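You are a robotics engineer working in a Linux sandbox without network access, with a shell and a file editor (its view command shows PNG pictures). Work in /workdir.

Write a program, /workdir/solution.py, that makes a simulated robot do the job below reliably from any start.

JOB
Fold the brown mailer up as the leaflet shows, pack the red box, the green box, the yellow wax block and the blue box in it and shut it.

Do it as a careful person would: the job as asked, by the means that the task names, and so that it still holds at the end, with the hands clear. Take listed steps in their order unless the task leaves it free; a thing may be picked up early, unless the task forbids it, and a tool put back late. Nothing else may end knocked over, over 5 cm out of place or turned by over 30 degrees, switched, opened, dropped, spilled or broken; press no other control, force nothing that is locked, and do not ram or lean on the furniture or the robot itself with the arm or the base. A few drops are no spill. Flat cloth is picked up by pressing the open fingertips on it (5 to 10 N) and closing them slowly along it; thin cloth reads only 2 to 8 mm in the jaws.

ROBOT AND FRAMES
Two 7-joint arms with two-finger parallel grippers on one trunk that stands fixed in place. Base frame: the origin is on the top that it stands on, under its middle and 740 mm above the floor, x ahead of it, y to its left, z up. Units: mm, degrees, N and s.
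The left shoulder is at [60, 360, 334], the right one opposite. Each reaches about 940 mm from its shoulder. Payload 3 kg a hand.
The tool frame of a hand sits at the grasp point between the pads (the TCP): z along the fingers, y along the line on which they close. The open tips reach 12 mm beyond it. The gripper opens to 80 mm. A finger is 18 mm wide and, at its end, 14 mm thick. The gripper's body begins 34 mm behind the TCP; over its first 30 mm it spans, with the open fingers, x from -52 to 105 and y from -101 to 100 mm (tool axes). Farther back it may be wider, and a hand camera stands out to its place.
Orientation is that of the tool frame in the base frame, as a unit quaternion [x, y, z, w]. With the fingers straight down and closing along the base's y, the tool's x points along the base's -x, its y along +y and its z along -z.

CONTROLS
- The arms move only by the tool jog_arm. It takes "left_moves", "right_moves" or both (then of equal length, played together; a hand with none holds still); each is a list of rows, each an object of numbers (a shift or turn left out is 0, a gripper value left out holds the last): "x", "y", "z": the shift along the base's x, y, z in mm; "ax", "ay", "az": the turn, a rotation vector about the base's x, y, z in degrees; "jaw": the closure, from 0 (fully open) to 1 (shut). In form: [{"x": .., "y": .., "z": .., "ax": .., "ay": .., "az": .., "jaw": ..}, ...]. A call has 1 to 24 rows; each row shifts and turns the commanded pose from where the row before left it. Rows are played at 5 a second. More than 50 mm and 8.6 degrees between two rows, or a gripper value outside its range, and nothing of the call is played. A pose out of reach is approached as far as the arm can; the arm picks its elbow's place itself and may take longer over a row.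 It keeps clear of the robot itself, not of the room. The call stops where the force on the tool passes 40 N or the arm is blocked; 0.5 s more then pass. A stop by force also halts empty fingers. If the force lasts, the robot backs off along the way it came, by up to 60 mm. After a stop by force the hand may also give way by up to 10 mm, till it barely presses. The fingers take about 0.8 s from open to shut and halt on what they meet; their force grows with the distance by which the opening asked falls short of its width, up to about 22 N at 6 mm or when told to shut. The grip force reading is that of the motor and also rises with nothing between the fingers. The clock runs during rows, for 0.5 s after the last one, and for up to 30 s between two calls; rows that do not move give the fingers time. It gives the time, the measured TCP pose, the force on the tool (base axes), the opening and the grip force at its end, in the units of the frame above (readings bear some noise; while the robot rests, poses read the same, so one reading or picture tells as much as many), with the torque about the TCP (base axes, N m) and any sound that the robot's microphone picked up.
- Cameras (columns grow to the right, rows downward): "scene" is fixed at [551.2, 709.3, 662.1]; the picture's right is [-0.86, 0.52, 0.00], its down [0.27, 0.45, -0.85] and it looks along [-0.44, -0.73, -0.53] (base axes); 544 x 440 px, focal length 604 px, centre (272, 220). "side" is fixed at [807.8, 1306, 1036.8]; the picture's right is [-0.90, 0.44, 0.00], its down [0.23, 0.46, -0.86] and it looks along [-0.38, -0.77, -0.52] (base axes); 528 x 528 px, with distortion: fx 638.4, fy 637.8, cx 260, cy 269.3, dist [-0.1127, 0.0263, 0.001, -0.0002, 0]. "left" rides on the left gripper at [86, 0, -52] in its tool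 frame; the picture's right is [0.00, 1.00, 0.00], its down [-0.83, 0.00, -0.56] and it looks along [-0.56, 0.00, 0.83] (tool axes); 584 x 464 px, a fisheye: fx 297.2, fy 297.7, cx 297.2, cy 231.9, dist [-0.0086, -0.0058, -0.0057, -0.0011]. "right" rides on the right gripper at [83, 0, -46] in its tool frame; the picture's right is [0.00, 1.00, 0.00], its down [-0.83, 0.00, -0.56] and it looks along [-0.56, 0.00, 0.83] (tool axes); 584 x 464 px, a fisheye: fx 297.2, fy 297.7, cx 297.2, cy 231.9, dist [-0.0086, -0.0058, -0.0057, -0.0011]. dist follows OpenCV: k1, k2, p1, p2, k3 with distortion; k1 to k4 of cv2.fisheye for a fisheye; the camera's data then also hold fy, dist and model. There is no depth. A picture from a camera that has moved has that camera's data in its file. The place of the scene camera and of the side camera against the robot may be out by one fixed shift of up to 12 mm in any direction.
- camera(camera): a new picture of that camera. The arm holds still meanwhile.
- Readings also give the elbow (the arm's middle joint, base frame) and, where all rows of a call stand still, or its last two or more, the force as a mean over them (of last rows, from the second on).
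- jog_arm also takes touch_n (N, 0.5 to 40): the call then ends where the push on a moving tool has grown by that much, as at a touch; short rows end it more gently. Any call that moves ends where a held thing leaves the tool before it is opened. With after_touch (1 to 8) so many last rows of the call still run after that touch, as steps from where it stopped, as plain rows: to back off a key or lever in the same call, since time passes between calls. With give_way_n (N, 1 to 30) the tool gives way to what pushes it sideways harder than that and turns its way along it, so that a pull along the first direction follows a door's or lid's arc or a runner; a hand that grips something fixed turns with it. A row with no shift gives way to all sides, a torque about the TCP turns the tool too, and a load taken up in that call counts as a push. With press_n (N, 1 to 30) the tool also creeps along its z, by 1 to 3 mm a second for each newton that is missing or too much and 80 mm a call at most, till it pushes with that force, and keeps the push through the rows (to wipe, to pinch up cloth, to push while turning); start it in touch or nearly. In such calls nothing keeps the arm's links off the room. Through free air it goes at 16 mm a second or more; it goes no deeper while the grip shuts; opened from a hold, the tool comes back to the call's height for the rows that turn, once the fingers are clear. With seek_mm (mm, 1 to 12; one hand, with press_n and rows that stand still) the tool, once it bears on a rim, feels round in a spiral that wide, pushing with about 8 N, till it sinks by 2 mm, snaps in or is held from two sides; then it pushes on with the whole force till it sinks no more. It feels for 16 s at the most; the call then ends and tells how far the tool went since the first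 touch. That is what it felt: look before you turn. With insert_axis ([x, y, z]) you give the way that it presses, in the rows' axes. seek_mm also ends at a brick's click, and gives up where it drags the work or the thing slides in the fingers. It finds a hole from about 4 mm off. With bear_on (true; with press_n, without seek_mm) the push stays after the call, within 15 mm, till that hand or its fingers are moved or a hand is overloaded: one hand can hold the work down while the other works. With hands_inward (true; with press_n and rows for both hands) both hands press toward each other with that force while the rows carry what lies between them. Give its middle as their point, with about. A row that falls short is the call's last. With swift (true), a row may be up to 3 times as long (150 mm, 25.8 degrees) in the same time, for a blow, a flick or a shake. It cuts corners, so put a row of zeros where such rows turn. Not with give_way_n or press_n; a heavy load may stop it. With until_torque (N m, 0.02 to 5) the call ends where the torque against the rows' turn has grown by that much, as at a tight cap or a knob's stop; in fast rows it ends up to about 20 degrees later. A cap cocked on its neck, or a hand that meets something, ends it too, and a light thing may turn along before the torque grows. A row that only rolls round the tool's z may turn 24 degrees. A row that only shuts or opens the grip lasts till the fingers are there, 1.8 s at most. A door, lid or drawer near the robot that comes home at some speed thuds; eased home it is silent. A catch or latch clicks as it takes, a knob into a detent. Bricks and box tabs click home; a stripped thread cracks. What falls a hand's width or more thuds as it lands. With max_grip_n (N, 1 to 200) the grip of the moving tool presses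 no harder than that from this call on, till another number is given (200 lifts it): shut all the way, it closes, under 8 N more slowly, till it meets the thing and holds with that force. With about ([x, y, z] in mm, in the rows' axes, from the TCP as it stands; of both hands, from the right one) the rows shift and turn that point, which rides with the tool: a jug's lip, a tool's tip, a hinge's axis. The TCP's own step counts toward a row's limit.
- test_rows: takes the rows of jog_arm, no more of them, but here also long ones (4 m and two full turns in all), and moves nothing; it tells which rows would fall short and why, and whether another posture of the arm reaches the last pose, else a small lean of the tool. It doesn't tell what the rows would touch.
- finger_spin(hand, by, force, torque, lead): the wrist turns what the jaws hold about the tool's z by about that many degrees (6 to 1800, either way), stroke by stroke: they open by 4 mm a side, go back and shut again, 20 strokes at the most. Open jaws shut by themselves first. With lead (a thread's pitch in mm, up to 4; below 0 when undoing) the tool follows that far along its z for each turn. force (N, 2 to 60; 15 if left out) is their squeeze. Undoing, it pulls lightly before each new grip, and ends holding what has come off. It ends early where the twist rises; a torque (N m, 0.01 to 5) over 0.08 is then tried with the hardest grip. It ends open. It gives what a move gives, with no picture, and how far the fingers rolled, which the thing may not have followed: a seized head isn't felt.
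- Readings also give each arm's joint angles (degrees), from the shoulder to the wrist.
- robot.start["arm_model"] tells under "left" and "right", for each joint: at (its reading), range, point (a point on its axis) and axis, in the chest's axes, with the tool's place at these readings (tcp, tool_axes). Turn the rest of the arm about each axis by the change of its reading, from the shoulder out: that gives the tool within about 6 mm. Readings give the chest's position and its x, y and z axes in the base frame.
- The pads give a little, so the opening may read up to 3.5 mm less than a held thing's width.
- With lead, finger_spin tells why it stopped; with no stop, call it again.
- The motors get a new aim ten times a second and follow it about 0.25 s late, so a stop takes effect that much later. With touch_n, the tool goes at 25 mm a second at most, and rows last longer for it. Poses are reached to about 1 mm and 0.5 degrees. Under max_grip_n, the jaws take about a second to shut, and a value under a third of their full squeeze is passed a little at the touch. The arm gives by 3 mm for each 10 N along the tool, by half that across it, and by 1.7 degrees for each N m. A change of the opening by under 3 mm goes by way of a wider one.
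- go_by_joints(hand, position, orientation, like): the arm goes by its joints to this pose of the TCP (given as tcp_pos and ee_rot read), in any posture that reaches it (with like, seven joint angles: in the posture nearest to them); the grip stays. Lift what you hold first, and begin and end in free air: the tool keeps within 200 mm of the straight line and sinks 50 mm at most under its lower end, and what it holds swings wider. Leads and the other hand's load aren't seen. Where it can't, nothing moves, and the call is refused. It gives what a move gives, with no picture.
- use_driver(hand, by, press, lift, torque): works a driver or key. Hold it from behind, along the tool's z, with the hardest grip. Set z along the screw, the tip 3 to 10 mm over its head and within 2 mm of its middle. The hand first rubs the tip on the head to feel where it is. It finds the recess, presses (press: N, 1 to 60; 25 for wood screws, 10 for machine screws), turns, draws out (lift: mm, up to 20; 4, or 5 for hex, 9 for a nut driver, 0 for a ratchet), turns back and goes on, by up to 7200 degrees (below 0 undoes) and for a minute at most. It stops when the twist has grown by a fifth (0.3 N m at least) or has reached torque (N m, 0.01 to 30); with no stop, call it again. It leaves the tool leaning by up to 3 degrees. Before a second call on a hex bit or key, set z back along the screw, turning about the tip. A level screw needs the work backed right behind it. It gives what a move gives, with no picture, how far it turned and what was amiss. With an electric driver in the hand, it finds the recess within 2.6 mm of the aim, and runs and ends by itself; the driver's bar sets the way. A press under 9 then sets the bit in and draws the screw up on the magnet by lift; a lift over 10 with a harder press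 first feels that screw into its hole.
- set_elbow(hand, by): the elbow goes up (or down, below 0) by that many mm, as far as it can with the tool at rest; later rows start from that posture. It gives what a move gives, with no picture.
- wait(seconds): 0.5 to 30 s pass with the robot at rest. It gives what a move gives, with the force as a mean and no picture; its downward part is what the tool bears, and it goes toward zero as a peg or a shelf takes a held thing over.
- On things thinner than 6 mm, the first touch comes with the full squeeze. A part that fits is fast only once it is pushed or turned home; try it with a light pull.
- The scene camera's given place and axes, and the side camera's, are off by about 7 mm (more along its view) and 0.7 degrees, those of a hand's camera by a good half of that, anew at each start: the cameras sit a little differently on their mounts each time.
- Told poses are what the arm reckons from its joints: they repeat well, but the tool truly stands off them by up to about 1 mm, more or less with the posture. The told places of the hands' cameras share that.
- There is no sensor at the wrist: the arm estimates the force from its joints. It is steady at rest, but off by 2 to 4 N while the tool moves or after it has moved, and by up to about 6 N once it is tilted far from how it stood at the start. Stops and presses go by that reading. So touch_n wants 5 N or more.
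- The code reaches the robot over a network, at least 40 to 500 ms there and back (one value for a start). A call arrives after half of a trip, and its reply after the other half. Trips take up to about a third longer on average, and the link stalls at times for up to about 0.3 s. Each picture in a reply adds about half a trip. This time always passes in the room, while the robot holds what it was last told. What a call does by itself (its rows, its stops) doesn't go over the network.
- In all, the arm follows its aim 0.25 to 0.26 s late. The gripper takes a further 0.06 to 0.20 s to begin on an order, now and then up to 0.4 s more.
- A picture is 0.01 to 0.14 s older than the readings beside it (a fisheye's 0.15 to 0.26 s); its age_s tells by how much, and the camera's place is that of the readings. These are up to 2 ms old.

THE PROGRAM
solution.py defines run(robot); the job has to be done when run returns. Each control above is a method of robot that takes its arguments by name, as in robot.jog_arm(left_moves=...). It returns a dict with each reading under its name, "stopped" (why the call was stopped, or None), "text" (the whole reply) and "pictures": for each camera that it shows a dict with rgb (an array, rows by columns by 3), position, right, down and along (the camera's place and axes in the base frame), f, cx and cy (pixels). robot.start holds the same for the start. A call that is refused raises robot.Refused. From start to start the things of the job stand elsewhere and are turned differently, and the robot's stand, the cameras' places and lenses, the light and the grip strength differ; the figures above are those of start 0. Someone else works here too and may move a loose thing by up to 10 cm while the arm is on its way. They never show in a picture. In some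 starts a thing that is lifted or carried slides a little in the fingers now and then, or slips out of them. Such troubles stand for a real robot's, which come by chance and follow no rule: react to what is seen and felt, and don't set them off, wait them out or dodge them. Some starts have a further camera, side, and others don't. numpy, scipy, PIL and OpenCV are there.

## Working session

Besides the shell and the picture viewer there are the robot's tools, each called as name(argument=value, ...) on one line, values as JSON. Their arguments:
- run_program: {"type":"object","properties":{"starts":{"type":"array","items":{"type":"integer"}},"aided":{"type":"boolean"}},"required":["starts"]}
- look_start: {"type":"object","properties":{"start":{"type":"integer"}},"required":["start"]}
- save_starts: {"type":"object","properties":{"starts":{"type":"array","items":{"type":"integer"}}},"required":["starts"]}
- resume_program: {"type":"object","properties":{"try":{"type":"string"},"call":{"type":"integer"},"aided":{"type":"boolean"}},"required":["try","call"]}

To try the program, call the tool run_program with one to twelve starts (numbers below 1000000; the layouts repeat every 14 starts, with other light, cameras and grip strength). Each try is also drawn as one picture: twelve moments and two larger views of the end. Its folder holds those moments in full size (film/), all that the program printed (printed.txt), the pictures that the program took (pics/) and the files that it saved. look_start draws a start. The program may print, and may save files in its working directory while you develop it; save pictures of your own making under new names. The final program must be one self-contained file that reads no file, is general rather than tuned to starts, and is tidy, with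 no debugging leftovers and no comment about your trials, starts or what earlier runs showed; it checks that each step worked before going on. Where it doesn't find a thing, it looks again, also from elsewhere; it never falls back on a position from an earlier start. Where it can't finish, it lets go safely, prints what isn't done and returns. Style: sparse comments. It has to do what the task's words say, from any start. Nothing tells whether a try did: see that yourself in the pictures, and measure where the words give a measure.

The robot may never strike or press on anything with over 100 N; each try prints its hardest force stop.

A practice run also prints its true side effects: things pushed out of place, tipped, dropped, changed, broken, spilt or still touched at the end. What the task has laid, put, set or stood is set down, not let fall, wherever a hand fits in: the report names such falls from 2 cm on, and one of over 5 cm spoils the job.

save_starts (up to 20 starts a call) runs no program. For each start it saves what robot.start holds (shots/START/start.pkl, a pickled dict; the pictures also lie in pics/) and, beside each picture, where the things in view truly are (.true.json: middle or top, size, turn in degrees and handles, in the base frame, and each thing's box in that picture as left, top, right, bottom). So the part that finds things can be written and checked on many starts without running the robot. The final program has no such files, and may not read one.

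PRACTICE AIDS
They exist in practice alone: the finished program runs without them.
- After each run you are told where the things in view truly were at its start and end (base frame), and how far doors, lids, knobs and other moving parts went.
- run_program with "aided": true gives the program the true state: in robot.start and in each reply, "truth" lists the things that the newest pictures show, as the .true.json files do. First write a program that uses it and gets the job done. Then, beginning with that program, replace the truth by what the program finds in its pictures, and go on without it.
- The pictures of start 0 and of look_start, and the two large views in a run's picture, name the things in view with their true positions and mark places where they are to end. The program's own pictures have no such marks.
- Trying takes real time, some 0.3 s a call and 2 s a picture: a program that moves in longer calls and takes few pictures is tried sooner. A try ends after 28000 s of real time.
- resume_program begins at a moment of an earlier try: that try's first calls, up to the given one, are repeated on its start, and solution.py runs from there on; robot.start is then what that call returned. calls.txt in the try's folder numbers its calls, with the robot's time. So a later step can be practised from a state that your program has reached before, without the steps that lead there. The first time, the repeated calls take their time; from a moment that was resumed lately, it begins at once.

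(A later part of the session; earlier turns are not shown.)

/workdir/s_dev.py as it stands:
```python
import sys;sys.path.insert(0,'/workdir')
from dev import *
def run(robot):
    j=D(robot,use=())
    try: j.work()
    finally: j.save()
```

View /workdir/v/s.png

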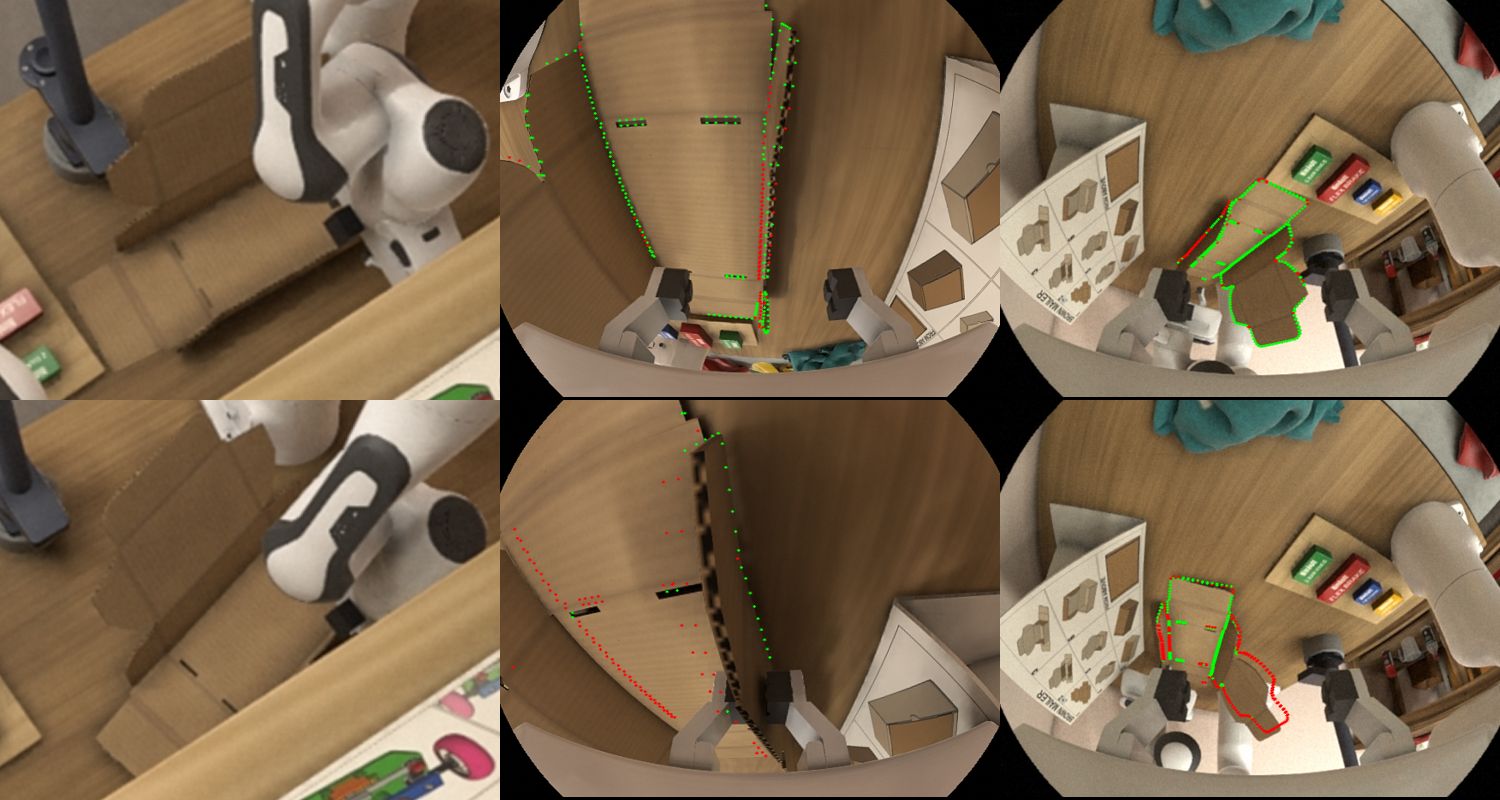

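```bash
cd /workdir && wc -l core.py model.py sight.py strokes.py job.py dev.py s_dev.py mock.py && cat core.py
```

```text
   461 core.py
   116 model.py
   386 sight.py
   306 strokes.py
   601 job.py
   124 dev.py
     6 s_dev.py
   116 mock.py
  2116 total
import itertools
from functools import cached_property, partial, reduce

import cv2
import numpy as np
from scipy.sparse.csgraph import dijkstra
from scipy.spatial import cKDTree
from scipy.spatial.transform import Rotation as Rot

# Everything is reckoned in a frame in which the mailer lies on the -y side: the
# arm on that side is NEAR, the other one FAR. The arms are mirror images.
NEAR, FAR = 0, 1
FLIP = np.array([1.0, -1.0, 1.0])
UP = np.array([0.0, 0.0, 1.0])
TIP = 12.0


class Failed(Exception):
    pass


def vec(*a):
    return np.array(a, float)


def unit(a):
    return a / (np.linalg.norm(a, axis=-1, keepdims=True) + 1e-12)


def sin(a):
    return np.sin(np.radians(a))


def cos(a):
    return np.cos(np.radians(a))


def wrap(a, period=360.0):
    return (a + period / 2) % period - period / 2


def turn(axis, angle):
    i, j = [(1, 2), (2, 0), (0, 1)][axis]
    R = np.zeros(np.shape(angle) + (3, 3))
    R[..., axis, axis] = 1
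    R[..., i, i] = R[..., j, j] = cos(angle)
    R[..., j, i] = sin(angle)
    R[..., i, j] = -R[..., j, i]
    return R


def hand(heading, lean=0.0, toward=0.0):
    """Fingers down, camera toward `heading`, wrist leaning toward `toward`."""
    tilt = turn(2, toward) @ turn(1, lean) @ turn(2, -toward)
    return tilt @ turn(2, heading) @ np.diag([1.0, -1.0, -1.0])


def rotvec(R):
    return Rot.from_matrix(R).as_rotvec(degrees=True)


def mirrored(p, R):
    return p * FLIP, R * np.outer(FLIP, FLIP)


def blend(start, goal, f):
    (p, R, g), (p1, R1, g1) = start, goal
    return p + f * (p1 - p), Rot.from_rotvec(f * rotvec(R1 @ R.T), degrees=True).as_matrix() @ R, g + f * (g1 - g)


def between(start, path, step, angle):
    """Cuts a path of (position, rotation, opening) into short steps."""
    out = []
    for goal in path:
        (p, R, g), (p1, R1, g1) = start, goal
        n = max(1, int(np.ceil(max(np.linalg.norm(p1 - p) / step, np.linalg.norm(rotvec(R1 @ R.T)) / angle,
                                   abs(g1 - g) / 20) - 1e-6)))
        out += [blend(start, goal, (k + 1) / n) for k in range(n)]
        start = goal
    return out


# ---------------------------------------------------------------- arm model

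SHOULDER = vec(60, -360, 334)
OFFSETS = np.array([[0, 0, 0], [0, 0, 0], [0, 0, 316], [82.5, 0, 0], [-82.5, 0, 384], [0, 0, 0],
                    [-88, 0, 207]])
LOW = vec(-164, -99, -164, 6, -164, -33, -209)
HIGH = vec(164, 99, 164, 174, 164, 179, 119)
CAPSULES = [
    (0, (0, 0, -200), (0, 0, -100), 72), (0, (0, -75, 0), (0, 75, 0), 64),
    (0, (0, 0, -130), (0, -70, 0), 60), (1, (0, 70, 0), (0, 0, 130), 57),
    (1, (0, 0, 130), (0, 0, 230), 57), (2, (0, 0, -80), (82, 55, 0), 55),
    (3, (0, -60, 0), (0, 60, 0), 52), (3, (0, -55, 0), (-82, 0, 80), 55),
    (3, (-82, 0, 80), (-82, 0, 170), 57), (4, (0, 30, -200), (0, 85, -120), 35),
    (4, (0, 85, -120), (0, 85, -20), 35), (4, (0, 0, 0), (0, 80, 0), 50),
    (5, (0, 0, 0), (-88, 0, 0), 47), (5, (-88, 0, -40), (-88, 0, 60), 46),
    (6, (0, 0, -132), (0, -85, -132), 24), (6, (0, -80, -56), (0, 80, -56), 23),
    (6, (0, -72, -76), (0, 72, -76), 29), (6, (-34, 0, -60), (-34, 0, -74), 22),
    (6, (30, 0, -92), (80, 0, -70), 8), (6, (90, 0, -58), (90, 0, -58), 20)]
TRUNK = [((0, 0, 0), (0, 0, 45), 52), ((-85, 0, 110), (36, 0, 110), 32),
         ((0, 0, 110), (-160, 0, 1020), 19), ((-150, 0, 1050), (-150, 0, 1050), 90)]
TRUNK += [((60, y, z), (60, y, z), r) for y in (-360, 360) for z, r in ((20, 102), (70, 102), (120, 113))]


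class Bench:
    """What bounds the work: the leaflet's foot (middle and facing), the side and end of the goods' board, the bench's edge."""
    leaflet, board, edge = (900.0, 0.0, 0.0), (70.0, 0.0, 320.0), None

    @classmethod
    def room(cls, c):
        x, y, z = np.moveaxis(c, -1, 0)
        walls = np.minimum.reduce([0.58 * z + 0.81 * (x + 230), 800 - np.abs(y), np.maximum(700 - z, 330 - np.abs(x - 100))])
        if cls.edge is None:
            return np.minimum.reduce([walls, 620 - x, np.maximum(z - 310, 200 - x)])
        depth, along, _ = np.moveaxis((c - vec(*cls.leaflet[:2], 0)) @ turn(2, cls.leaflet[2]), -1, 0)
        leaflet = np.maximum.reduce([0.58 * z - 0.81 * depth - np.clip(z / 4 - 30, 0, 14), np.abs(along) - 215, z - 270])
        beside = np.maximum(cls.board[0] + cls.board[1] * x - y, x - cls.board[2])
        goods = np.minimum(np.maximum(beside, z - 12), np.maximum(beside + 20, z - 32))
        return np.minimum.reduce([walls, leaflet + 10 * (z < 5), goods, max(690, cls.leaflet[0] + 240) - x])


def beads(a, b, r):
    n = int(np.ceil(np.linalg.norm(np.subtract(b, a)) / (0.8 * r))) + 1
    return [(*c, r) for c in np.linspace(a, b, n)]


BALLS = np.array([(link, *b) for link, *c in CAPSULES for b in beads(*c)])
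BALL_LINK, BALL_R = BALLS[:, 0].astype(int), BALLS[:, 4]
TRUNK_BALLS = np.array([b for c in TRUNK for b in beads(*c)])


def links(q):
    """Origins and axes of the near arm's links; the last is the tool frame."""
    p, R = SHOULDER + np.zeros((len(q), 3)), np.eye(3)
    ps, Rs = [], []
    for i in range(7):
        p = p + R @ OFFSETS[i]
        R = R @ turn(1 if i % 2 else 2, q[:, i])
        ps.append(p)
        Rs.append(R)
    return np.stack(ps, 1), np.stack(Rs, 1)


def tool_pose(arm, q):
    ps, Rs = links(q[None])
    return mirrored(ps[0, 6], Rs[0, 6]) if arm == FAR else (ps[0, 6], Rs[0, 6])


def jacobian(ps, Rs):
    axes = np.stack([Rs[:, i, :, 1 if i % 2 else 2] for i in range(7)], 1)
    return np.concatenate([np.cross(axes, ps[:, 6:] - ps) / 300, axes], 2)


def solve(arm, p, R, q, rounds):
    """Least-motion inverse kinematics from each of the postures q."""
    if arm == FAR:
        p, R = mirrored(p, R)
    for k in range(rounds + 1):
        ps, Rs = links(q)
        e = np.c_[(p - ps[:, 6]) / 300, np.radians(rotvec(R @ Rs[:, 6].transpose(0, 2, 1)))]
        done = np.abs(e).max(1) < 1e-3
        if k == rounds or done.all():
            return q, done
        Jt = jacobian(ps, Rs)
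        gram = Jt.transpose(0, 2, 1) @ Jt + 1e-3 * np.eye(6)
        dq = np.degrees(Jt @ np.linalg.solve(gram, e[..., None]))[..., 0]
        q = np.clip(q + dq / np.maximum(1, np.abs(dq).max(1, keepdims=True) / 25), LOW, HIGH)


def body(arm, q, gap):
    """Balls that cover the arm, the four on the fingers last."""
    ps, Rs = links(q)
    fingers = [(0, s * (gap / 2 + y), z) for s in (-1, 1) for y, z in ((6, 2), (15, -22))]
    link = np.r_[BALL_LINK, [6] * 4]
    c = ps[:, link] + (Rs[:, link] @ np.r_[BALLS[:, 1:4], fingers][..., None])[..., 0]
    return c * FLIP if arm == FAR else c, np.r_[BALL_R, [11] * 4], link


def obstacle(arm, q, gap):
    """The arm with the margin that the robot keeps round it."""
    c, r, link = body(arm, q[None], gap)
    return c[0], r + vec(22, 12, 6, 6, 4, 2, 0)[link]


def gap_between(c, r, c2, r2):
    d2 = (c ** 2).sum(-1)[..., None] + (c2 ** 2).sum(-1)[..., None, :] - 2 * c @ np.swapaxes(c2, -1, -2)
    return (np.sqrt(np.maximum(d2, 0)) - r[:, None] - r2).min((-1, -2))


def clearance(arm, q, gap, others=None, things=None):
    """Least distance from the robot, the bounds of the work space and the things."""
    c, r, link = body(arm, q, gap)
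    outer, inner = link >= 5, link <= 1
    d = np.minimum(gap_between(c[:, link >= 2], r[link >= 2], TRUNK_BALLS[:, :3], TRUNK_BALLS[:, 3]),
                   gap_between(c[:, link >= 4], r[link >= 4], c[:, inner], r[inner]))
    if others is not None:
        d = np.minimum(d, gap_between(c, r + 8 * (link < 6), *others))
    z = c[..., 2]
    d = np.minimum(d, (Bench.room(c) - r).min(1) + 5)
    d = np.minimum(d, (z - r)[:, (link >= 2) & (link < 6)].min(1) - 15)
    if things is not None:
        near = things.query(c[:, link >= 3], distance_upper_bound=120)[0] - r[link >= 3]
        d = np.minimum.reduce([d, near.min(1), (z - r)[:, outer].min(1) - 25])
    return d


def swivel(q):
    """How far the elbow is swung out of the upright plane."""
    return np.degrees(np.arcsin(np.abs(links(q)[1][:, 3, 2, 1])))


def solutions(arm, p, R):
    """Postures that reach a pose, with the elbow swung more or less to either side."""
    def distinct(q, ok):
        q = q[ok & (np.abs(q[:, 2]) < 75) & (swivel(q) < 45) & (links(q)[0][:, 3, 2] > 480)]
        keep = []
        for one in q[np.argsort(swivel(q))]:
            if not keep or np.abs(one - keep).max(1).min() > 12:
                keep.append(one)
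        return np.reshape(keep, (-1, 7))

    x, y, _ = p * (FLIP if arm == FAR else 1) - SHOULDER
    seeds = vec(*[(np.degrees(np.arctan2(y, x)) - swing, 15 + abs(swing) / 4, swing, 135, twist, 40, roll)
                  for swing in (-60, 0, 60) for twist in (-50, 0, 50) for roll in (-150, -45, 60)])
    q = distinct(*solve(arm, p, R, seeds, 25))
    for _ in range(2 if len(q) else 0):
        idle = np.linalg.svd(jacobian(*links(q)))[0][:, :, -1]
        q = distinct(*solve(arm, p, R, np.clip(np.concatenate([q + by * idle for by in (0, -44, -22, 22, 44)]), LOW, HIGH), 4))
    return q


def postures(arm, path, others=None, things=None, hint=None):
    """Ways for the arm to follow the path, the best first: (room, joint angles)."""
    q = solutions(arm, *path[0][:2])
    room, trail = np.full(len(q), 30.0), q[:, None]
    for p, R, g in path[:1] + between(path[0], path[1:], 40, 15):
        if len(q):
            q1, ok = solve(arm, p, R, q, 6)
            ok &= np.abs(q1 - q).max(1) < 40
            slack = (np.minimum(q1 - LOW, HIGH - q1) * vec(2, 2, 2, 6, 2, 2, 2)).min(1)
            room = np.minimum.reduce([room, slack, clearance(arm, q1, g, others)])
            if things is not None:
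                c, r, link = body(arm, q1, g)
                upper = (link >= 3) & (link <= 5)
                near = things.query(c[:, upper], distance_upper_bound=100)[0] - r[upper]
                room = np.minimum(room, near.min(1))
            q, room, trail = q1[ok], room[ok], np.concatenate([trail, q1[:, None]], 1)[ok]
    if not len(q):
        return []
    merit = room + np.minimum(room, 12) - 0.15 * (swivel(trail[:, 0]) + swivel(q)) - 0.01 * np.abs(np.diff(trail, axis=1)).sum((1, 2))
    if hint is not None:
        merit -= 0.02 * np.abs(trail[:, 0] - hint).max(1)
    return [(room[i], trail[i]) for i in np.argsort(-merit)]


def route(arm, q0, q1, gap, others, things):
    """A short chain of postures that leads from q0 to q1 on straight lines in joint space."""
    ends = clearance(arm, np.array([q0, q1]), gap, others, things)

    def free(a, b, margin):
        q = np.linspace(a, b, int(np.abs(b - a).max() / 2.5) + 2)
        need = np.minimum(margin, np.minimum(ends[0] - 3 + 0.6 * np.abs(q - q0).max(1),
                                             ends[1] - 3 + 0.6 * np.abs(q - q1).max(1)))
        p = links(q)[0][:, 6]
        if (np.linalg.norm(p - np.linspace(p[0], p[-1], len(p)), axis=1).max() > 170
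                or p[:, 2].min() < min(p[0, 2], p[-1, 2]) - 40):
            return False
        return all((clearance(arm, q[k::4], gap, others, things) >= need[k::4]).all()
                   for k in range(min(4, len(q))))

    if free(q0, q1, 24):
        return [q1]
    vias, rng = [], np.random.default_rng(1)
    for q, by in itertools.product(np.linspace(q0, q1, 5), itertools.product((0, 100), (0,), (0, 60, 130, 200))):
        p, R = tool_pose(arm, q)
        vias.append(solve(arm, p + by, R, q[None], 8)[0][0])
    spread = rng.normal(0, 1, (400, 7)) * rng.uniform(5, 50, (400, 1)) - vec(0, 8, 0, 8, 0, 0, 0)
    vias = np.clip(np.r_[vias, q0 + rng.uniform(-0.1, 1.1, (400, 1)) * (q1 - q0) + spread], LOW + 4, HIGH - 4)
    vias = vias[(np.abs(vias[:, 1]) < 50) & (swivel(vias) < 45)]
    room = clearance(arm, vias, gap, others, things)
    for margin in (24, 12, 6):
        nodes = np.r_[[q1, q0], vias[room > margin + 12][:90]]
        balls = body(arm, nodes, gap)[0][:, ::6]
        cost = np.linalg.norm(balls[:, None] - balls, axis=-1).max(-1) + 80
        for _ in range(250):
            total, onward = dijkstra(cost, indices=0, return_predecessors=True)
            if np.isinf(total[1]):
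                break
            way = [1]
            while way[-1] and free(nodes[way[-1]], nodes[onward[way[-1]]], margin):
                way.append(onward[way[-1]])
            if way[-1] == 0:
                return list(nodes[way[1:]])
            cost[way[-1], onward[way[-1]]] = cost[onward[way[-1]], way[-1]] = 0
    return None


# ---------------------------------------------------------------- the robot

class Arms:
    def __init__(self, robot):
        self.robot, self.reading = robot, robot.start
        self.names, self.flip = ("right", "left"), np.ones(3)
        self.aim = [(*self.pose(a), self.gap(a)) for a in (NEAR, FAR)]
        self.things, self.pressing, self.heard = None, {}, ""

    def mirror(self):
        self.names, self.flip = self.names[::-1], self.flip * FLIP
        self.aim = [(*mirrored(p, R), g) for p, R, g in self.aim[::-1]]

    def read(self, arm, what):
        return np.array(self.reading[f"{self.names[arm]}_{what}"], float)

    def convert(self, p, R):
        return p * self.flip, R * np.outer(self.flip, self.flip)

    def pose(self, arm):
        return self.convert(self.read(arm, "tcp_pos"), Rot.from_quat(self.read(arm, "ee_rot")).as_matrix())

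    def joints(self, arm):
        return self.read(arm, "joint angles")

    def gap(self, arm):
        return float(self.read(arm, "finger_gap"))

    def force(self, arm):
        return self.read(arm, "ft_force") * self.flip

    def balls(self, arm):
        c, r, _ = body(arm, self.joints(arm)[None], self.gap(arm))
        return c[0], r

    def other(self, arm):
        return obstacle(1 - arm, self.joints(1 - arm), self.gap(1 - arm))

    def halted(self):
        self.aim = [(*self.pose(arm), self.aim[arm][2]) for arm in (NEAR, FAR)]

    def wait(self, seconds):
        self.reading = self.robot.wait(seconds=seconds)

    def rows(self, arm, steps):
        rows = []
        for p, R, g in steps:
            shift, swing = self.convert(p - self.aim[arm][0], R @ self.aim[arm][1].T)
            values = [*shift, *rotvec(swing), np.clip(1 - g / 80, 0, 1)]
            rows.append(dict(zip(("x", "y", "z", "ax", "ay", "az", "jaw"), map(float, values))))
            self.aim[arm] = p, R, g
        return rows

    def jog(self, steps, **options):
        moves = {self.names[arm] + "_moves": self.rows(arm, steps[arm]) for arm in steps}
        self.reading = self.robot.jog_arm(**moves, **options)
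        self.heard += self.reading["text"]
        why = self.reading["stopped"]
        if why:
            self.halted()
        elif "out of reach" in self.reading["text"]:
            for arm in steps:
                if np.linalg.norm(self.pose(arm)[0] - self.aim[arm][0]) > 25:
                    why = "fell short"
                self.aim[arm] = (*self.pose(arm), self.aim[arm][2])
        return why

    def together(self, paths, speed=40.0, spin=30.0):
        """Both hands follow their paths, point by point in step."""
        steps, last = [], list(self.aim)
        for goals in zip(*paths):
            n = max(len(between(a, [b], speed / 5, spin / 5)) for a, b in zip(last, goals))
            steps += [[blend(a, b, (k + 1) / n) for a, b in zip(last, goals)] for k in range(n)]
            last = goals
        for k in range(0, len(steps), 24):
            why = self.jog(dict(enumerate(zip(*steps[k:k + 24]))))
            if why:
                raise Failed(f"the arms {why}")

    def move(self, arm, path, speed=100.0, spin=40.0, jolts=1, undo=True, **options):
        """Follows the path, going on after so many jolts and else back again; False if a touch ended it."""
        path, done = [self.aim[arm]] + between(self.aim[arm], path, speed / 5, spin / 5), 1
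        while done < len(path):
            rows = path[done:done + 24]
            why = self.jog({arm: rows}, **options)
            if not why:
                done += len(rows)
                continue
            if "as was asked" in why:
                return False
            here, axes, _ = self.aim[arm]
            done += np.argmin([np.linalg.norm(p - here) + np.linalg.norm(rotvec(R @ axes.T)) for p, R, _ in rows])
            if not ("force" in why or "left the tool" in why) or jolts == 0:
                if undo:
                    self.move(arm, path[done - 1::-1], 200, undo=False)
                raise Failed(f"the {self.names[arm]} arm {why}")
            if 1 - arm in self.pressing:
                self.press(1 - arm, self.pressing[1 - arm])
            path[done:done + 1] = between(self.aim[arm], [path[done]], speed / 5, spin / 5)
            jolts -= 1
        return True

    def press(self, arm, force):
        for _ in range(3):
            why = self.jog({arm: [self.aim[arm]] * 7}, press_n=force, bear_on=True, insert_axis=[0, 0, -1])
            self.aim[arm] = (*self.pose(arm), self.aim[arm][2])
            if not why:
                self.pressing[arm] = force
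                return
        raise Failed(f"the {self.names[arm]} arm {why}")

    def shift(self, arm, by, gap=None, **options):
        p, R, g = self.aim[arm]
        return self.move(arm, [(p + by, R, g if gap is None else gap)], **options)

    def swing(self, arm, q):
        """Goes to the posture by the joints; a last stretch that they refuse is jogged."""
        line = np.linspace(self.joints(arm), q, 17)
        poses = [(*tool_pose(arm, via), self.aim[arm][2]) for via in line]
        for k in (16, 14, 12, 8, 0):
            position, axes = self.convert(*poses[k][:2])
            try:
                self.reading = self.robot.go_by_joints(
                    hand=self.names[arm], position=position.tolist(),
                    orientation=Rot.from_matrix(axes).as_quat().tolist(), like=line[k].tolist())
            except self.robot.Refused:
                continue
            self.aim[arm] = poses[k]
            if self.reading["stopped"]:
                self.halted()
                raise Failed(f"the {self.names[arm]} arm {self.reading['stopped']}")
            break
        self.move(arm, poses[k + 1:], speed=200)

    def go(self, arm, q):
        way = route(arm, self.joints(arm), q, self.gap(arm), self.other(arm), self.things)
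        for via in way or []:
            self.swing(arm, via)
        return way is not None

    def touches(self, arm, q, gap):
        c, r, link = body(arm, q[None], gap)
        return self.things is not None and (self.things.query(c[0, link >= 3])[0] - r[link >= 3]).min() < -3

    def approach(self, arm, *paths, sweeping=False):
        """Brings the hand to the start of the first path that leaves the arm room, and returns its index."""
        options = []
        for k, path in enumerate(paths):
            ways = postures(arm, path, self.other(arm), None if sweeping else self.things, self.joints(arm))
            ways = [(room, trail) for room, trail in ways if room > -5 and not self.touches(arm, trail[0], path[0][2])]
            options += [(room - 3 * rank - k / 2, trail[0], k) for rank, (room, trail) in enumerate(ways[:3])]
            if ways and ways[0][0] > 15:
                break
        for _, q, k in sorted(options, key=lambda option: -option[0])[:4]:
            if np.abs(q - self.joints(arm)).max() < 0.5 or self.go(arm, q):
                if abs(self.aim[arm][2] - paths[k][0][2]) > 1:
                    self.move(arm, paths[k][:1])
                return k
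        raise Failed(f"the {self.names[arm]} arm finds no free way")

    def picture(self, arm):
        picture = self.robot.camera(camera=self.names[arm])["pictures"][self.names[arm]]
        return {**picture, **{k: np.array(picture[k]) * self.flip for k in ("position", "right", "down", "along")}}
```

```bash
cd /workdir && cat model.py strokes.py
```

```text
from core import *


# ---------------------------------------------------------------- the mailer

# The blank in its own frame: u across, v toward the lid, z up; sides are +1 and -1.
# Each panel has its parent, a point on its crease, the way it points and its outline.
CARD = 3.0
HALF_U, HALF_V = 102.5, 63.5
GOODS = {"red box": (105, 36, 20), "green box": (66, 34, 20), "yellow wax block": (60, 35, 18), "blue box": (52, 30, 18)}
BOARD = (300, 150, 12)
FEET = np.array([b for c in TRUNK[:3] for b in beads(*c)]
                + [(60, -360, z, r) for z, r in ((10, 95), (50, 90), (90, 80), (130, 72), (170, 70), (230, 75))])


def symmetric(half):
    return half + [(-u, v) for u, v in half[::-1]]


PANELS = {
    "floor": (None, (0, 0), (0, 1), symmetric([(102.5, -63.5), (102.5, 63.5)])),
    "front": ("floor", (0, -63.5), (0, -1), symmetric([(99.5, -126), (99.5, -63.5)])),
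    "back": ("floor", (0, 63.5), (0, 1), symmetric([(99.5, 63.5), (99.5, 126.5)])),
    "lid": ("back", (0, 126.5), (0, 1), symmetric([(92, 126.5), (92, 250)])),
    "tuck": ("lid", (0, 250), (0, 1), symmetric([(87, 250), (87, 287), (81, 301), (67, 307)]))}
for s in (1, -1):
    for name, parent, u0, outline in [
            ("front ear", "front", 99.5, [(99.5, -124), (134, -122), (159.5, -109), (159.5, -67), (99.5, -67)]),
            ("back ear", "back", 99.5, [(99.5, 67), (159.5, 67), (159.5, 109), (134, 122), (99.5, 124)]),
            ("outer", "floor", 102.5, [(102.5, -64.5), (166, -64.5), (166, 64.5), (102.5, 64.5)]),
            ("rim", ("outer", s), 166, [(166, -61), (173, -61), (173, 61), (166, 61)]),
            ("inner", ("rim", s), 173, [(173, -61), (234.5, -58), (234.5, 58), (173, 61)]),
            ("wing", "lid", 92, [(92, 128), (104, 131), (118, 139), (129, 152), (140, 172), (146, 190),
                                 (146, 224), (92, 242)])]:
        PANELS[name, s] = (parent, (s * u0, 0), (s, 0), [(s * u, v) for u, v in outline[::s]])


class Mailer:
    def __init__(self, x, y, yaw, angles=()):
        self.place = vec(x, y, yaw)
        self.angles = {**dict.fromkeys(PANELS, 0.0), **dict(angles)}

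    def at(self, *p):
        return vec(*self.place[:2], 0) + turn(2, self.place[2]) @ vec(*p)

    def local(self, p):
        return (p - vec(*self.place[:2], 0)) @ turn(2, self.place[2])

    def path(self, path):
        return [(self.at(*p), turn(2, self.place[2]) @ R, g) for p, R, g in path]

    def frames(self):
        """For each panel, the turn and shift that take the flat blank's points to it."""
        out = {None: (turn(2, self.place[2]), vec(*self.place[:2], CARD / 2))}
        for name, (parent, crease, (du, dv), _) in PANELS.items():
            R, t = out[parent]
            fold = turn(0, dv * self.angles[name]) if dv else turn(1, -du * self.angles[name])
            c = vec(*crease, 0)
            out[name] = R @ fold, t + R @ (c - fold @ c)
        return {name: out[name] for name in PANELS}

    def point(self, panel, u, v):
        R, t = self.frames()[panel]
        return t + R @ vec(u, v, 0)

    def cloud(self, names=PANELS):
        frames = self.frames()
        return np.concatenate([GRIDS[n] @ frames[n][0].T + frames[n][1] for n in names])

    def put(self, place):
        return Mailer(*place, self.angles)

    def bent(self, angles):
        return Mailer(*self.place, {**self.angles, **angles})

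    def slope(self):
        return self.angles["back"] + self.angles["lid"]

    def chord(self):
        """The slope of the line from the back wall's foot to the end of the tuck flap."""
        _, v, z = self.local(self.point("tuck", 0, 307))
        return np.degrees(np.arctan2(z - CARD / 2, v - HALF_V))

    def room(self):
        """How far the card is from what it may not touch; flat card slides under the robot's feet."""
        points = self.cloud()
        standing = points[points[:, 2] > 6]
        room = min(Bench.room(points).min(), Bench.edge - 25 - points[:, 0].mean())
        if len(standing):
            room = min(room, gap_between(standing, np.full(len(standing), 5), FEET[:, :3], FEET[:, 3]))
        return room

    def way(self, goal, handle):
        """Places that lead to the goal, smoothly shifted to where the card and the hand on it have room."""
        steps = int(max(abs(goal[2] - self.place[2]) / 10, np.linalg.norm(goal[:2] - self.place[:2]) / 35)) + 1
        line, shifts = np.linspace(self.place, goal, steps + 1), np.mgrid[-72:73:12, -48:49:12, 0:1].reshape(3, -1).T
        jumps = ((shifts[:, None] - shifts) ** 2).sum(-1) / 40
        still = len(shifts) // 2
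        totals = [1e9 * (np.arange(len(shifts)) != still)]
        for place in line[1:-1]:
            wanting = [(16 - box.room(), (185 - box.at(*handle)[0]) / 3) for box in map(self.put, place + shifts)]
            totals.append((totals[-1] + jumps).min(1) + (np.maximum(wanting, 0) ** 2).sum(1) + jumps[still] / 20)
        chosen = [still]
        for total in totals[:0:-1]:
            chosen.append((total + jumps[chosen[-1]]).argmin())
        return list(line[1:] + shifts[chosen[::-1]])


def grid(outline, step=8.0):
    ring = np.array(outline, np.float32)
    us, vs = (np.linspace(a, b, int((b - a) / step) + 2) for a, b in zip(ring.min(0), ring.max(0)))
    return np.array([(u, v, 0) for u in us for v in vs
                     if cv2.pointPolygonTest(ring, (float(u), float(v)), True) > -1])


GRIDS = {name: grid(panel[3]) for name, panel in PANELS.items()}
from sight import *


# ---------------------------------------------------------------- strokes

# Paths of the hands in the mailer's frame, as lists of (position, rotation, opening).
FRONT, BACK = vec(0, -HALF_V, CARD / 2), vec(0, HALF_V, CARD / 2)
UPRIGHT, HELD, TUCKED, SQUEEZED, PALM = 89, 86, 106, 68, 33
PINCHED = {"front": {"front": HELD}, "tuck": {"back": 94, "lid": -4, "tuck": 0}}
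SLOTS = {"red box": (-43, -43), "green box": (-1, -27), "yellow wax block": (14, 10), "blue box": (47, 47)}

FRONT_LIFT = [(0, 0, -0.4, 0), (0, 0, 0.8, 6), (10, 0, 0, 7), (20, 0, 0, 7.5), (30, 0, 0, 7.5),
              (40, 0, 0, 7), (50, 0, 0, 6.5)]
FRONT_PUSH = [(28, 28, 10, 6), (45, 28, 14, 5), (60, 26, 14, 4), (75, 24, 13, 2), (90, 24, 11, 0), (105, 27, 10, 0),
              (120, 30, 9, 0), (135, 30, 9, 0), (149, 30, 9, 0)]
FRONT_SCOOP = [(-8, 45, 12, -14), (-8, 45, 12, 2), (10, 40, 12, 4)]
FRONT_CATCH = [(12, 25, 4, -12), (12, 25, 4, 4)]
LID_LIFT = [(0, 0, (-1.4, -0.4), (-3.5, 0)), (0, 0, (-0.7, 0.3), (1, 4.5)), (3, 0, (0, 0.3), (1.5, 5)),
            (4.5, 0, (10, 0.3), (1.5, 5)), (4.5, 0, (10, 0.3), 5), (4.5, 0, (10, 0.3), (5, 1.5)), (5, 0, 11, (5, 1.5)),
            (7, 0, 11, 5), (14, 0, 11, 4.5), (22, 1, 11, 4), (30, 4, 11, 3.5), (40, 9, 11, 2.5), (50, 14, 12, 1.5),
            (58, 19, 12, 1), (64.5, 24, 13, 0)]
LID_CATCH = [(32, 7, 16, 4), (45, 20, 16, 5), (60, 38, 22, 4), (75, 54, 30, 2)]
LID_SCOOP = [(-6, 270, 45), (-6, 218, 45), (15, 214, 48), (30, 212, 50), (45, 212, 50), (60, 212, 52), (75, 213, 56)]
LID_PUSH = [(90, 213, 60), (101, 213, 64)]
BACK_PUSH = [(90, 212, 64), (78, 212, 64), (73, 139, 64), (65, 91, 64), (57, 62, 63), (57, 55, 62), (75, 55, 60),
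             (95, 55, 60), (115, 55, 60), (135.5, 55, 60)]
LID_LEAVE = [(91, 62, 60), (78, 122, 64), (72, 215, 64), (66, 285, 50)]
STEEP_PUSH = [(84, 222, 44), (82, 139, 44), (77, 91, 44), (71, 62, 43), (71, 55, 42), (95, 55, 41), (115, 55, 40),
              (135.5, 55, 38)]
STEEP_LEAVE = [(100, 60, 41), (86, 122, 44), (76, 215, 44), (70, 285, 40)]
SIDE_LIFT = [(2, 0, 8, 0), (2, 0, 8, 5), (7, 0, 8, 5)] + [(a, a / 10, 8, 5) for a in range(14, 99, 12)]
EAR_FRONT = [(a, 43, 30, 0, 0, 60) for a in (-20, 10, 40, 70, 95, 120, 140)]
EAR_BACK = [(-14, 54, 31, 24, 22, 0), (0, 49, 30, 24, 21, 0), (25, 48, 31, 20, 17, 24), (50, 48, 33, 15, 15, 54),
            (75, 46, 34, 12, 14, 70), (100, 45, 34, 10, 13, 70), (125, 43, 35, 9, 10, 70), (150, 42, 35, 8, 6, 70)]
ROLL_UP = [(28, 5, 1, 56, 0, 8, 48), (44, 6, 2, 48, 0, 8, 48), (58, 14, 8, 48, 0, 8, 48), (76, 18, 10, 45, 0, 8, 48),
           (90, 26, 10, 44, 0, 10, 48), (90, 42, 14, 44, 0, 12, 48)]
ROLL_IN = [(90, 60, 14, 44, 0, 12, 48), (90, 76, 13, 44, 0, 12, 46), (90, 88, 22, 34, 0, 12, 46),
           (90, 94, 32, 34, 0, 12, 42), (90, 97, 48, 37, -6, 12, 34), (90, 97, 62, 39, -12, 12, 30)]


def heading(a):
    return vec(cos(a), sin(a), 0)


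def raised(pose, by):
    return pose[0] + by * UP, pose[1], pose[2]


def moved(path, by):
    return [(p + by, R, g) for p, R, g in path]


def from_above(path, by):
    return [raised(path[0], by)] + path


def sided(path, side):
    """A path on the +u side, mirrored for the other one."""
    m = vec(side, 1, 1)
    return [(p * m, R * np.outer(m, vec(1, side, 1)), g) for p, R, g in path]


def pressing(u, v, R):
    """The open fingertips come down on the flat card."""
    below = -R[2, 2] * TIP + abs(R[2, 0]) * 9 + abs(R[2, 1]) * 48
    return from_above([(vec(u, v, CARD - 1.5 + below), R, 80)], 90)


def pinching(panel, u, camera):
    if panel == "tuck":
        return vec(u, HALF_V - 4, 231), hand(camera), 0
    return vec(u, -HALF_V - 3.4, 46 + abs(u) / 18), turn(0, 90 - HELD) @ hand(camera, u / 8, 0), 0


def leading(grip, places):
    return [Mailer(*place).path([pinching(*grip)])[0] for place in places]


def flap_path(crease, out, length, table, gap):
    """Carries a flap on the fingers' flanks; rows are angle, lean, and overlap and squeeze of both fingers or each."""
    o, path = heading(out), []

    def ray(a):
        return cos(a) * o + sin(a) * UP

    for angle, lean, overlap, squeeze in table:
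        R = hand(out + 180, lean, out)
        corners = (crease + length * ray(angle) + CARD / 2 * ray(angle - 90) - np.outer(squeeze, ray(angle))
                   - np.outer(overlap, ray(max(angle, 90 - lean))) + np.outer((-1, 1), (gap / 2 + 4) * R[:, 1]))
        R = Rot.from_rotvec(np.cross(R[:, 1], unit(corners[1] - corners[0]))).as_matrix() @ R
        path.append((corners.mean(0) - R @ vec(9, 0, TIP), R, gap))
    return path


def edge_lift(path, out):
    return [moved(path, 8 * heading(out) + z * UP)[0] for z in (60, 3)] + path


def rolled(path, angle=180):
    return [(p, R @ turn(2, angle), g) for p, R, g in path]


def pokes(table):
    """The fingertips behind the back wall and lid; rows are angle, radius and lean."""
    return [(vec(-25, HALF_V + radius * cos(angle), radius * sin(angle)) - hand(-90, lean, 90) @ vec(9, 0, TIP),
             hand(-90, lean, 90), 40) for angle, radius, lean in table]


def lid_catch(chord):
    """Takes up a lid that already slopes."""
    lean = max(0, chord / 2 - 12)
    rows = [(chord - 1, lean, 16, -8), (chord - 1, lean, 16, 3)] + [row for row in LID_CATCH if row[0] > chord + 5]
    return from_above(flap_path(BACK - (25, 0, 0), 90, 243.5, rows, 40), 35)


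def back_paths(box, overhangs):
    """Raising the lid, sliding down it to push the back wall over, and leaving.

    Before the leaflet, the hand turns its camera away from the lid so that it can stand steeper.
    """
    if overhangs:
        return from_above(pokes(LID_SCOOP + LID_PUSH), 80), pokes(BACK_PUSH), pokes(LID_LEAVE)
    p, R, _ = pokes(STEEP_PUSH)[0]
    turning = [(p, R @ turn(2, a), 0) for a in (0, -90, -180)]
    return lid_catch(box.chord()) + pokes(LID_PUSH), turning + rolled(pokes(STEEP_PUSH)), rolled(pokes(STEEP_LEAVE))


def ear_path(end, side, wall):
    """The inner finger sweeps an ear round; rows are angle, radius, height, two leans and opening."""
    e, path = (1 if end == "back" else -1), []
    for angle, radius, height, lean, forward, gap in EAR_BACK if end == "back" else EAR_FRONT:
        H, n = turn(0, forward) @ hand(-90, lean, 0), heading(-e * (angle + 90))
        tip = vec(99.5, e * HALF_V, height) + radius * heading(-e * angle)
        tip -= n * (CARD / 2 + 9 * abs(n @ H[:, 0]) + 6 * abs(n @ H[:, 1]))
        tip[1] += e * 42 * cos(wall) / sin(wall) * np.interp(angle, (0, 50), (1, 0))
        path.append((tip - (6 + gap / 2) * H[:, 1] - TIP * H[:, 2], H, gap))
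    lead = [vec(22, -25, 45), vec(22, 0, 0)] if end == "back" else [vec(0, 0, 50)]
    return sided([moved(path, by)[0] for by in lead] + path + path[-2:-5:-1] + [raised(path[-4], 70)], side)


def side_lift(side):
    path = flap_path(vec(side * HALF_U, -34, 9), 90 - 90 * side, 134, SIDE_LIFT, 0)
    return edge_lift(rolled(path), 90 - 90 * side)


def roll_path(side, table):
    """The inner finger rolls the side flap over; rows are its three bends, where it bears, leans and opening."""
    path = []
    for outer, rim, inner, reach, lean, forward, gap in table:
        R, t = Mailer(0, 0, 0, {("outer", 1): outer, ("rim", 1): rim, ("inner", 1): inner}).frames()["inner", 1]
        H, bend = turn(0, forward) @ hand(-90, lean, 0), outer + rim + inner + lean
        if bend < 90:
            corner = t + R @ vec(234.5, 0, -CARD / 2) + (61.5 - reach) * H[:, 2]
        else:
            corner = t + R @ vec(173 + reach, 0, -CARD / 2)
        path.append((corner - (13 * (bend < 180) + gap / 2) * H[:, 1] - TIP * H[:, 2], H, gap))
    return sided(path, side)


def hook_path(box):
    """One finger draws the lid forward by its wing till the back wall stands upright."""
    H, path, now = hand(0, 15, -90), [], box.angles["back"]
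    for back, behind, above in ((now, 22, 70), (now, 22, 0), (max(now, 80), 0, 0), (UPRIGHT, 0, 0)):
        edge = box.put((0, 0, 0)).bent({"back": back, "lid": box.angles["lid"] + 2}).point(("wing", 1), 126, 231)
        path.append((edge + vec(9, behind + 3, above) - H @ vec(0, -40, TIP - 24), H, 80))
    return path + [moved(path, vec(u, 20, z))[-1] for u, z in ((0, 0), (0, 70), (45, 70), (45, 130))]


def backstop():
    return [(vec(u, -22, z), hand(180, 20, -90), 70) for u, z in ((-128, 105), (-128, 52), (-115, 52))]


def picking(block, camera, lean):
    """The open hand comes down over a good, leaning along it."""
    R = hand(block.yaw + camera, lean, block.yaw)
    return [(block.middle + block.size[2] / 2 * UP - above * R[:, 2], R, block.size[1] + 18) for above in (90, 30)]


def packing(u):
    return [(vec(u, 3, z), hand(-90), 0) for z in (105, 42)]


def lid_frame(box, slope):
    """The lid's hinge and axes (across, out of its back, along it) when it points `slope` degrees up from the back."""
    back = box.angles["back"]
    return vec(0, HALF_V + 63 * cos(back), CARD / 2 + 63 * sin(back)), turn(0, slope - 90)


def tuck_point(box, slope, bend, along, out=0.0):
    hinge, L = lid_frame(box, slope)
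    return hinge + L @ (123.5 * UP + turn(0, bend) @ vec(0, out, along))


def tuck_twist(box, camera):
    """Pinches the tuck flap and starts its crease, bearing down on the lid so that the mailer stays put."""
    now = box.slope(), box.angles["tuck"]
    return [(tuck_point(box, slope, bend, along) - down * UP, turn(0, slope + bend - 90) @ hand(camera), gap)
            for slope, bend, along, down, gap in ((*now, 100, 0, 60), (*now, 44, 0, 60), (*now, 44, 0, 0), (*now, 44, 0, 0),
                                                  (78, 4, 44, 3, 0), (78, 22, 44, 4, 0), (78, 40, 44, 4, 0),
                                                  (78, 58, 44, 4, 0), (78, 43, 44, 2, 0), (81, 29, 44, 0, 0),
                                                  (81, 29, 44, 0, 60), (81, 29, 95, 0, 60))]


def tuck_push(box, camera):
    """The underside of the hand pushes the tuck flap's edge toward the lid's hinge."""
    slope, bend, path = box.slope(), box.angles["tuck"], []
    for b, above in [(bend, 30), (bend, 4)] + [(b, 0) for b in np.linspace(bend, TUCKED, 6)[1:]]:
        H = hand(camera, max(slope + 0.3 * b - 93, slope + b - 176), -90)
        edge = tuck_point(box, slope, b, 57, CARD / 2)
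        path.append((edge + above * UP - H @ vec(0, -58 * cos(camera), -PALM), H, 0))
    return path


def wing_twist(box, side):
    """Pinches a wing and twists it in, then half way back."""
    (hinge, L), now, path = lid_frame(box, box.slope()), box.angles["wing", side], []
    twist = [(bend, 0, 0) for bend in (now, *np.linspace(now, 100, 6), 84, 68, 52)]
    for bend, above, gap in [(now, 60, 50), (now, 0, 50)] + twist + [(52, 0, 40), (52, 60, 40)]:
        H = L @ hand(-bend, 8 + bend / 30, -bend)
        path.append((hinge + L @ (vec(92, 0, 80) + 39 * heading(-bend)) - H @ vec(-9, 0, TIP + above), H, gap))
    return sided(path, side)


def wing_squeeze(box, side):
    """One fingertip sweeps a wing far in while the other one backs the lid."""
    hinge, L = lid_frame(box, box.slope())
    H, path = L @ turn(0, -9) @ hand(180, 45, 0), []
    for u, along, ahead, gap in ((145, 140, 22, 29), (136, 88, 22, 29), (88, 90, 22, 29), (80, 93, 22, 26), (SQUEEZED, 95, 22, 26)):
        path.append((hinge + L @ vec(u, -ahead, along) - H @ vec(9, -gap / 2, TIP), H, gap))
    return sided(path, side)


def lid_push(box, camera):
    """The fingers push the lid over while the hand bears on its top, so that the mailer stays put."""
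    path = []
    for slope in np.linspace(box.slope(), 143, 10):
        hinge, L = lid_frame(box, slope)
        tip = vec(0, CARD / 2 + max(0, 12 * sin(slope) + 36 * cos(slope)), 125 - min(48.5 / sin(slope), 60))
        path.append((hinge + L @ tip + vec(0, 14, TIP), hand(camera), 0))
    return [moved(path, vec(0, 3, z))[0] for z in (75, 6)] + path


def rear_stop():
    """The shut fingers stand behind the back wall."""
    return [(vec(u, v, z), hand(157, 48, 157), 0) for u, v, z in ((-100, 110, 120), (-70, 96, 58), (-70, 86.5, 58))]


def closing_path(box, camera):
    """One fingertip holds the lid down while the other one leads the tuck flap in behind the front wall.

    A lid that hangs low would give way under the flap's face, so then the pad takes the flap's edge.
    """
    low, now, path = np.clip(box.slope() + 1, 142, 147), box.angles["tuck"], []
    if box.slope() < 134:
        rows = [(box.slope(), now, 50, -7), (low, now, 50, -3), (low, 70, 50, 0), (low, 80, 50, 0), (low + 1, 92, 50, 0)]
    else:
        rows = [(box.slope(), now, 65, 9), (low, now, 65, 7), (low, now, 57, 7), (low, 80, 57, 7), (low + 1, 92, 57, 4)]
    for slope, bend, along, overlap in rows + [(low + 2, 101, 50, 0), (150, 108, 46, 0), (157, 108, 44, 0)]:
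        (hinge, L), front = lid_frame(box, slope), tuck_point(box, slope, bend, along, CARD / 2)
        depth = (hinge - front) @ L[:, 1] + CARD / 2
        tilt = turn(0, slope - 180 + np.degrees(np.arcsin(depth / np.hypot(80, overlap)) + np.arctan2(overlap, 80)))
        path.append((front + tilt @ vec(-25, 40, TIP - overlap), tilt @ hand(camera), 80))
    for hinge, L in (lid_frame(box, 166), lid_frame(box, 176)):
        path.append((hinge + L @ vec(0, CARD / 2, 58) + vec(-25, -40, TIP), hand(camera), 80))
    return from_above(path, 65)


class Station:
    """A step's needs: the states that the mailer goes through, and scenes of (arm, path) played one after the other."""

    def __init__(self, box, scenes, states=({},), borne=(), overhanging=()):
        self.boxes, self.scenes = [box.bent(state) for state in states], scenes
        self.borne, self.overhanging = borne, overhanging

    def room(self, place, enough=-20):
        """The least room that the card and the arms have with the mailer at this place."""
        box = self.boxes[0].put(place)
        least = min([state.put(place).room() + 6 for state in self.boxes]
                    + [Bench.edge + 8 - box.at(*point)[0] for point in self.borne]
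                    + [box.at(*point)[0] - Bench.edge for point in self.overhanging])
        things = cKDTree(box.cloud()) if least > enough and len(self.boxes) == 1 else None
        for scene in self.scenes:
            others = None
            for arm, path in scene:
                ways = postures(arm, box.path(path), others, things) if least > enough else []
                if not ways:
                    return -99
                least, others = min(least, ways[0][0]), obstacle(arm, ways[0][1][-1], 3)
        return least

    def best(self, wish, swing):
        """A roomy place near the wish, and its room."""
        def cost(shift):
            return np.linalg.norm(shift * (1, 1, 2.5)) / 20

        def better(best, shift):
            enough = best[0] + cost(shift)
            room = min(12, self.room(wish + shift, enough)) if enough < 12 else -99
            return (room - cost(shift), shift) if room > enough else best

        best = reduce(better, sorted(np.mgrid[-60:46:15, -45:76:15, -swing:swing + 1:6].reshape(3, -1).T, key=cost), (-20, 0 * UP))
        for step in (8, 8, 4, 4):
            best = reduce(better, best[1] + step * vec((1, 0, 0), (-1, 0, 0), (0, 1, 0), (0, -1, 0)), best)
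        if best[0] + cost(best[1]) < -2:
            raise Failed("there is no room to work on the mailer")
        return wish + best[1], best[0] + cost(best[1])
```

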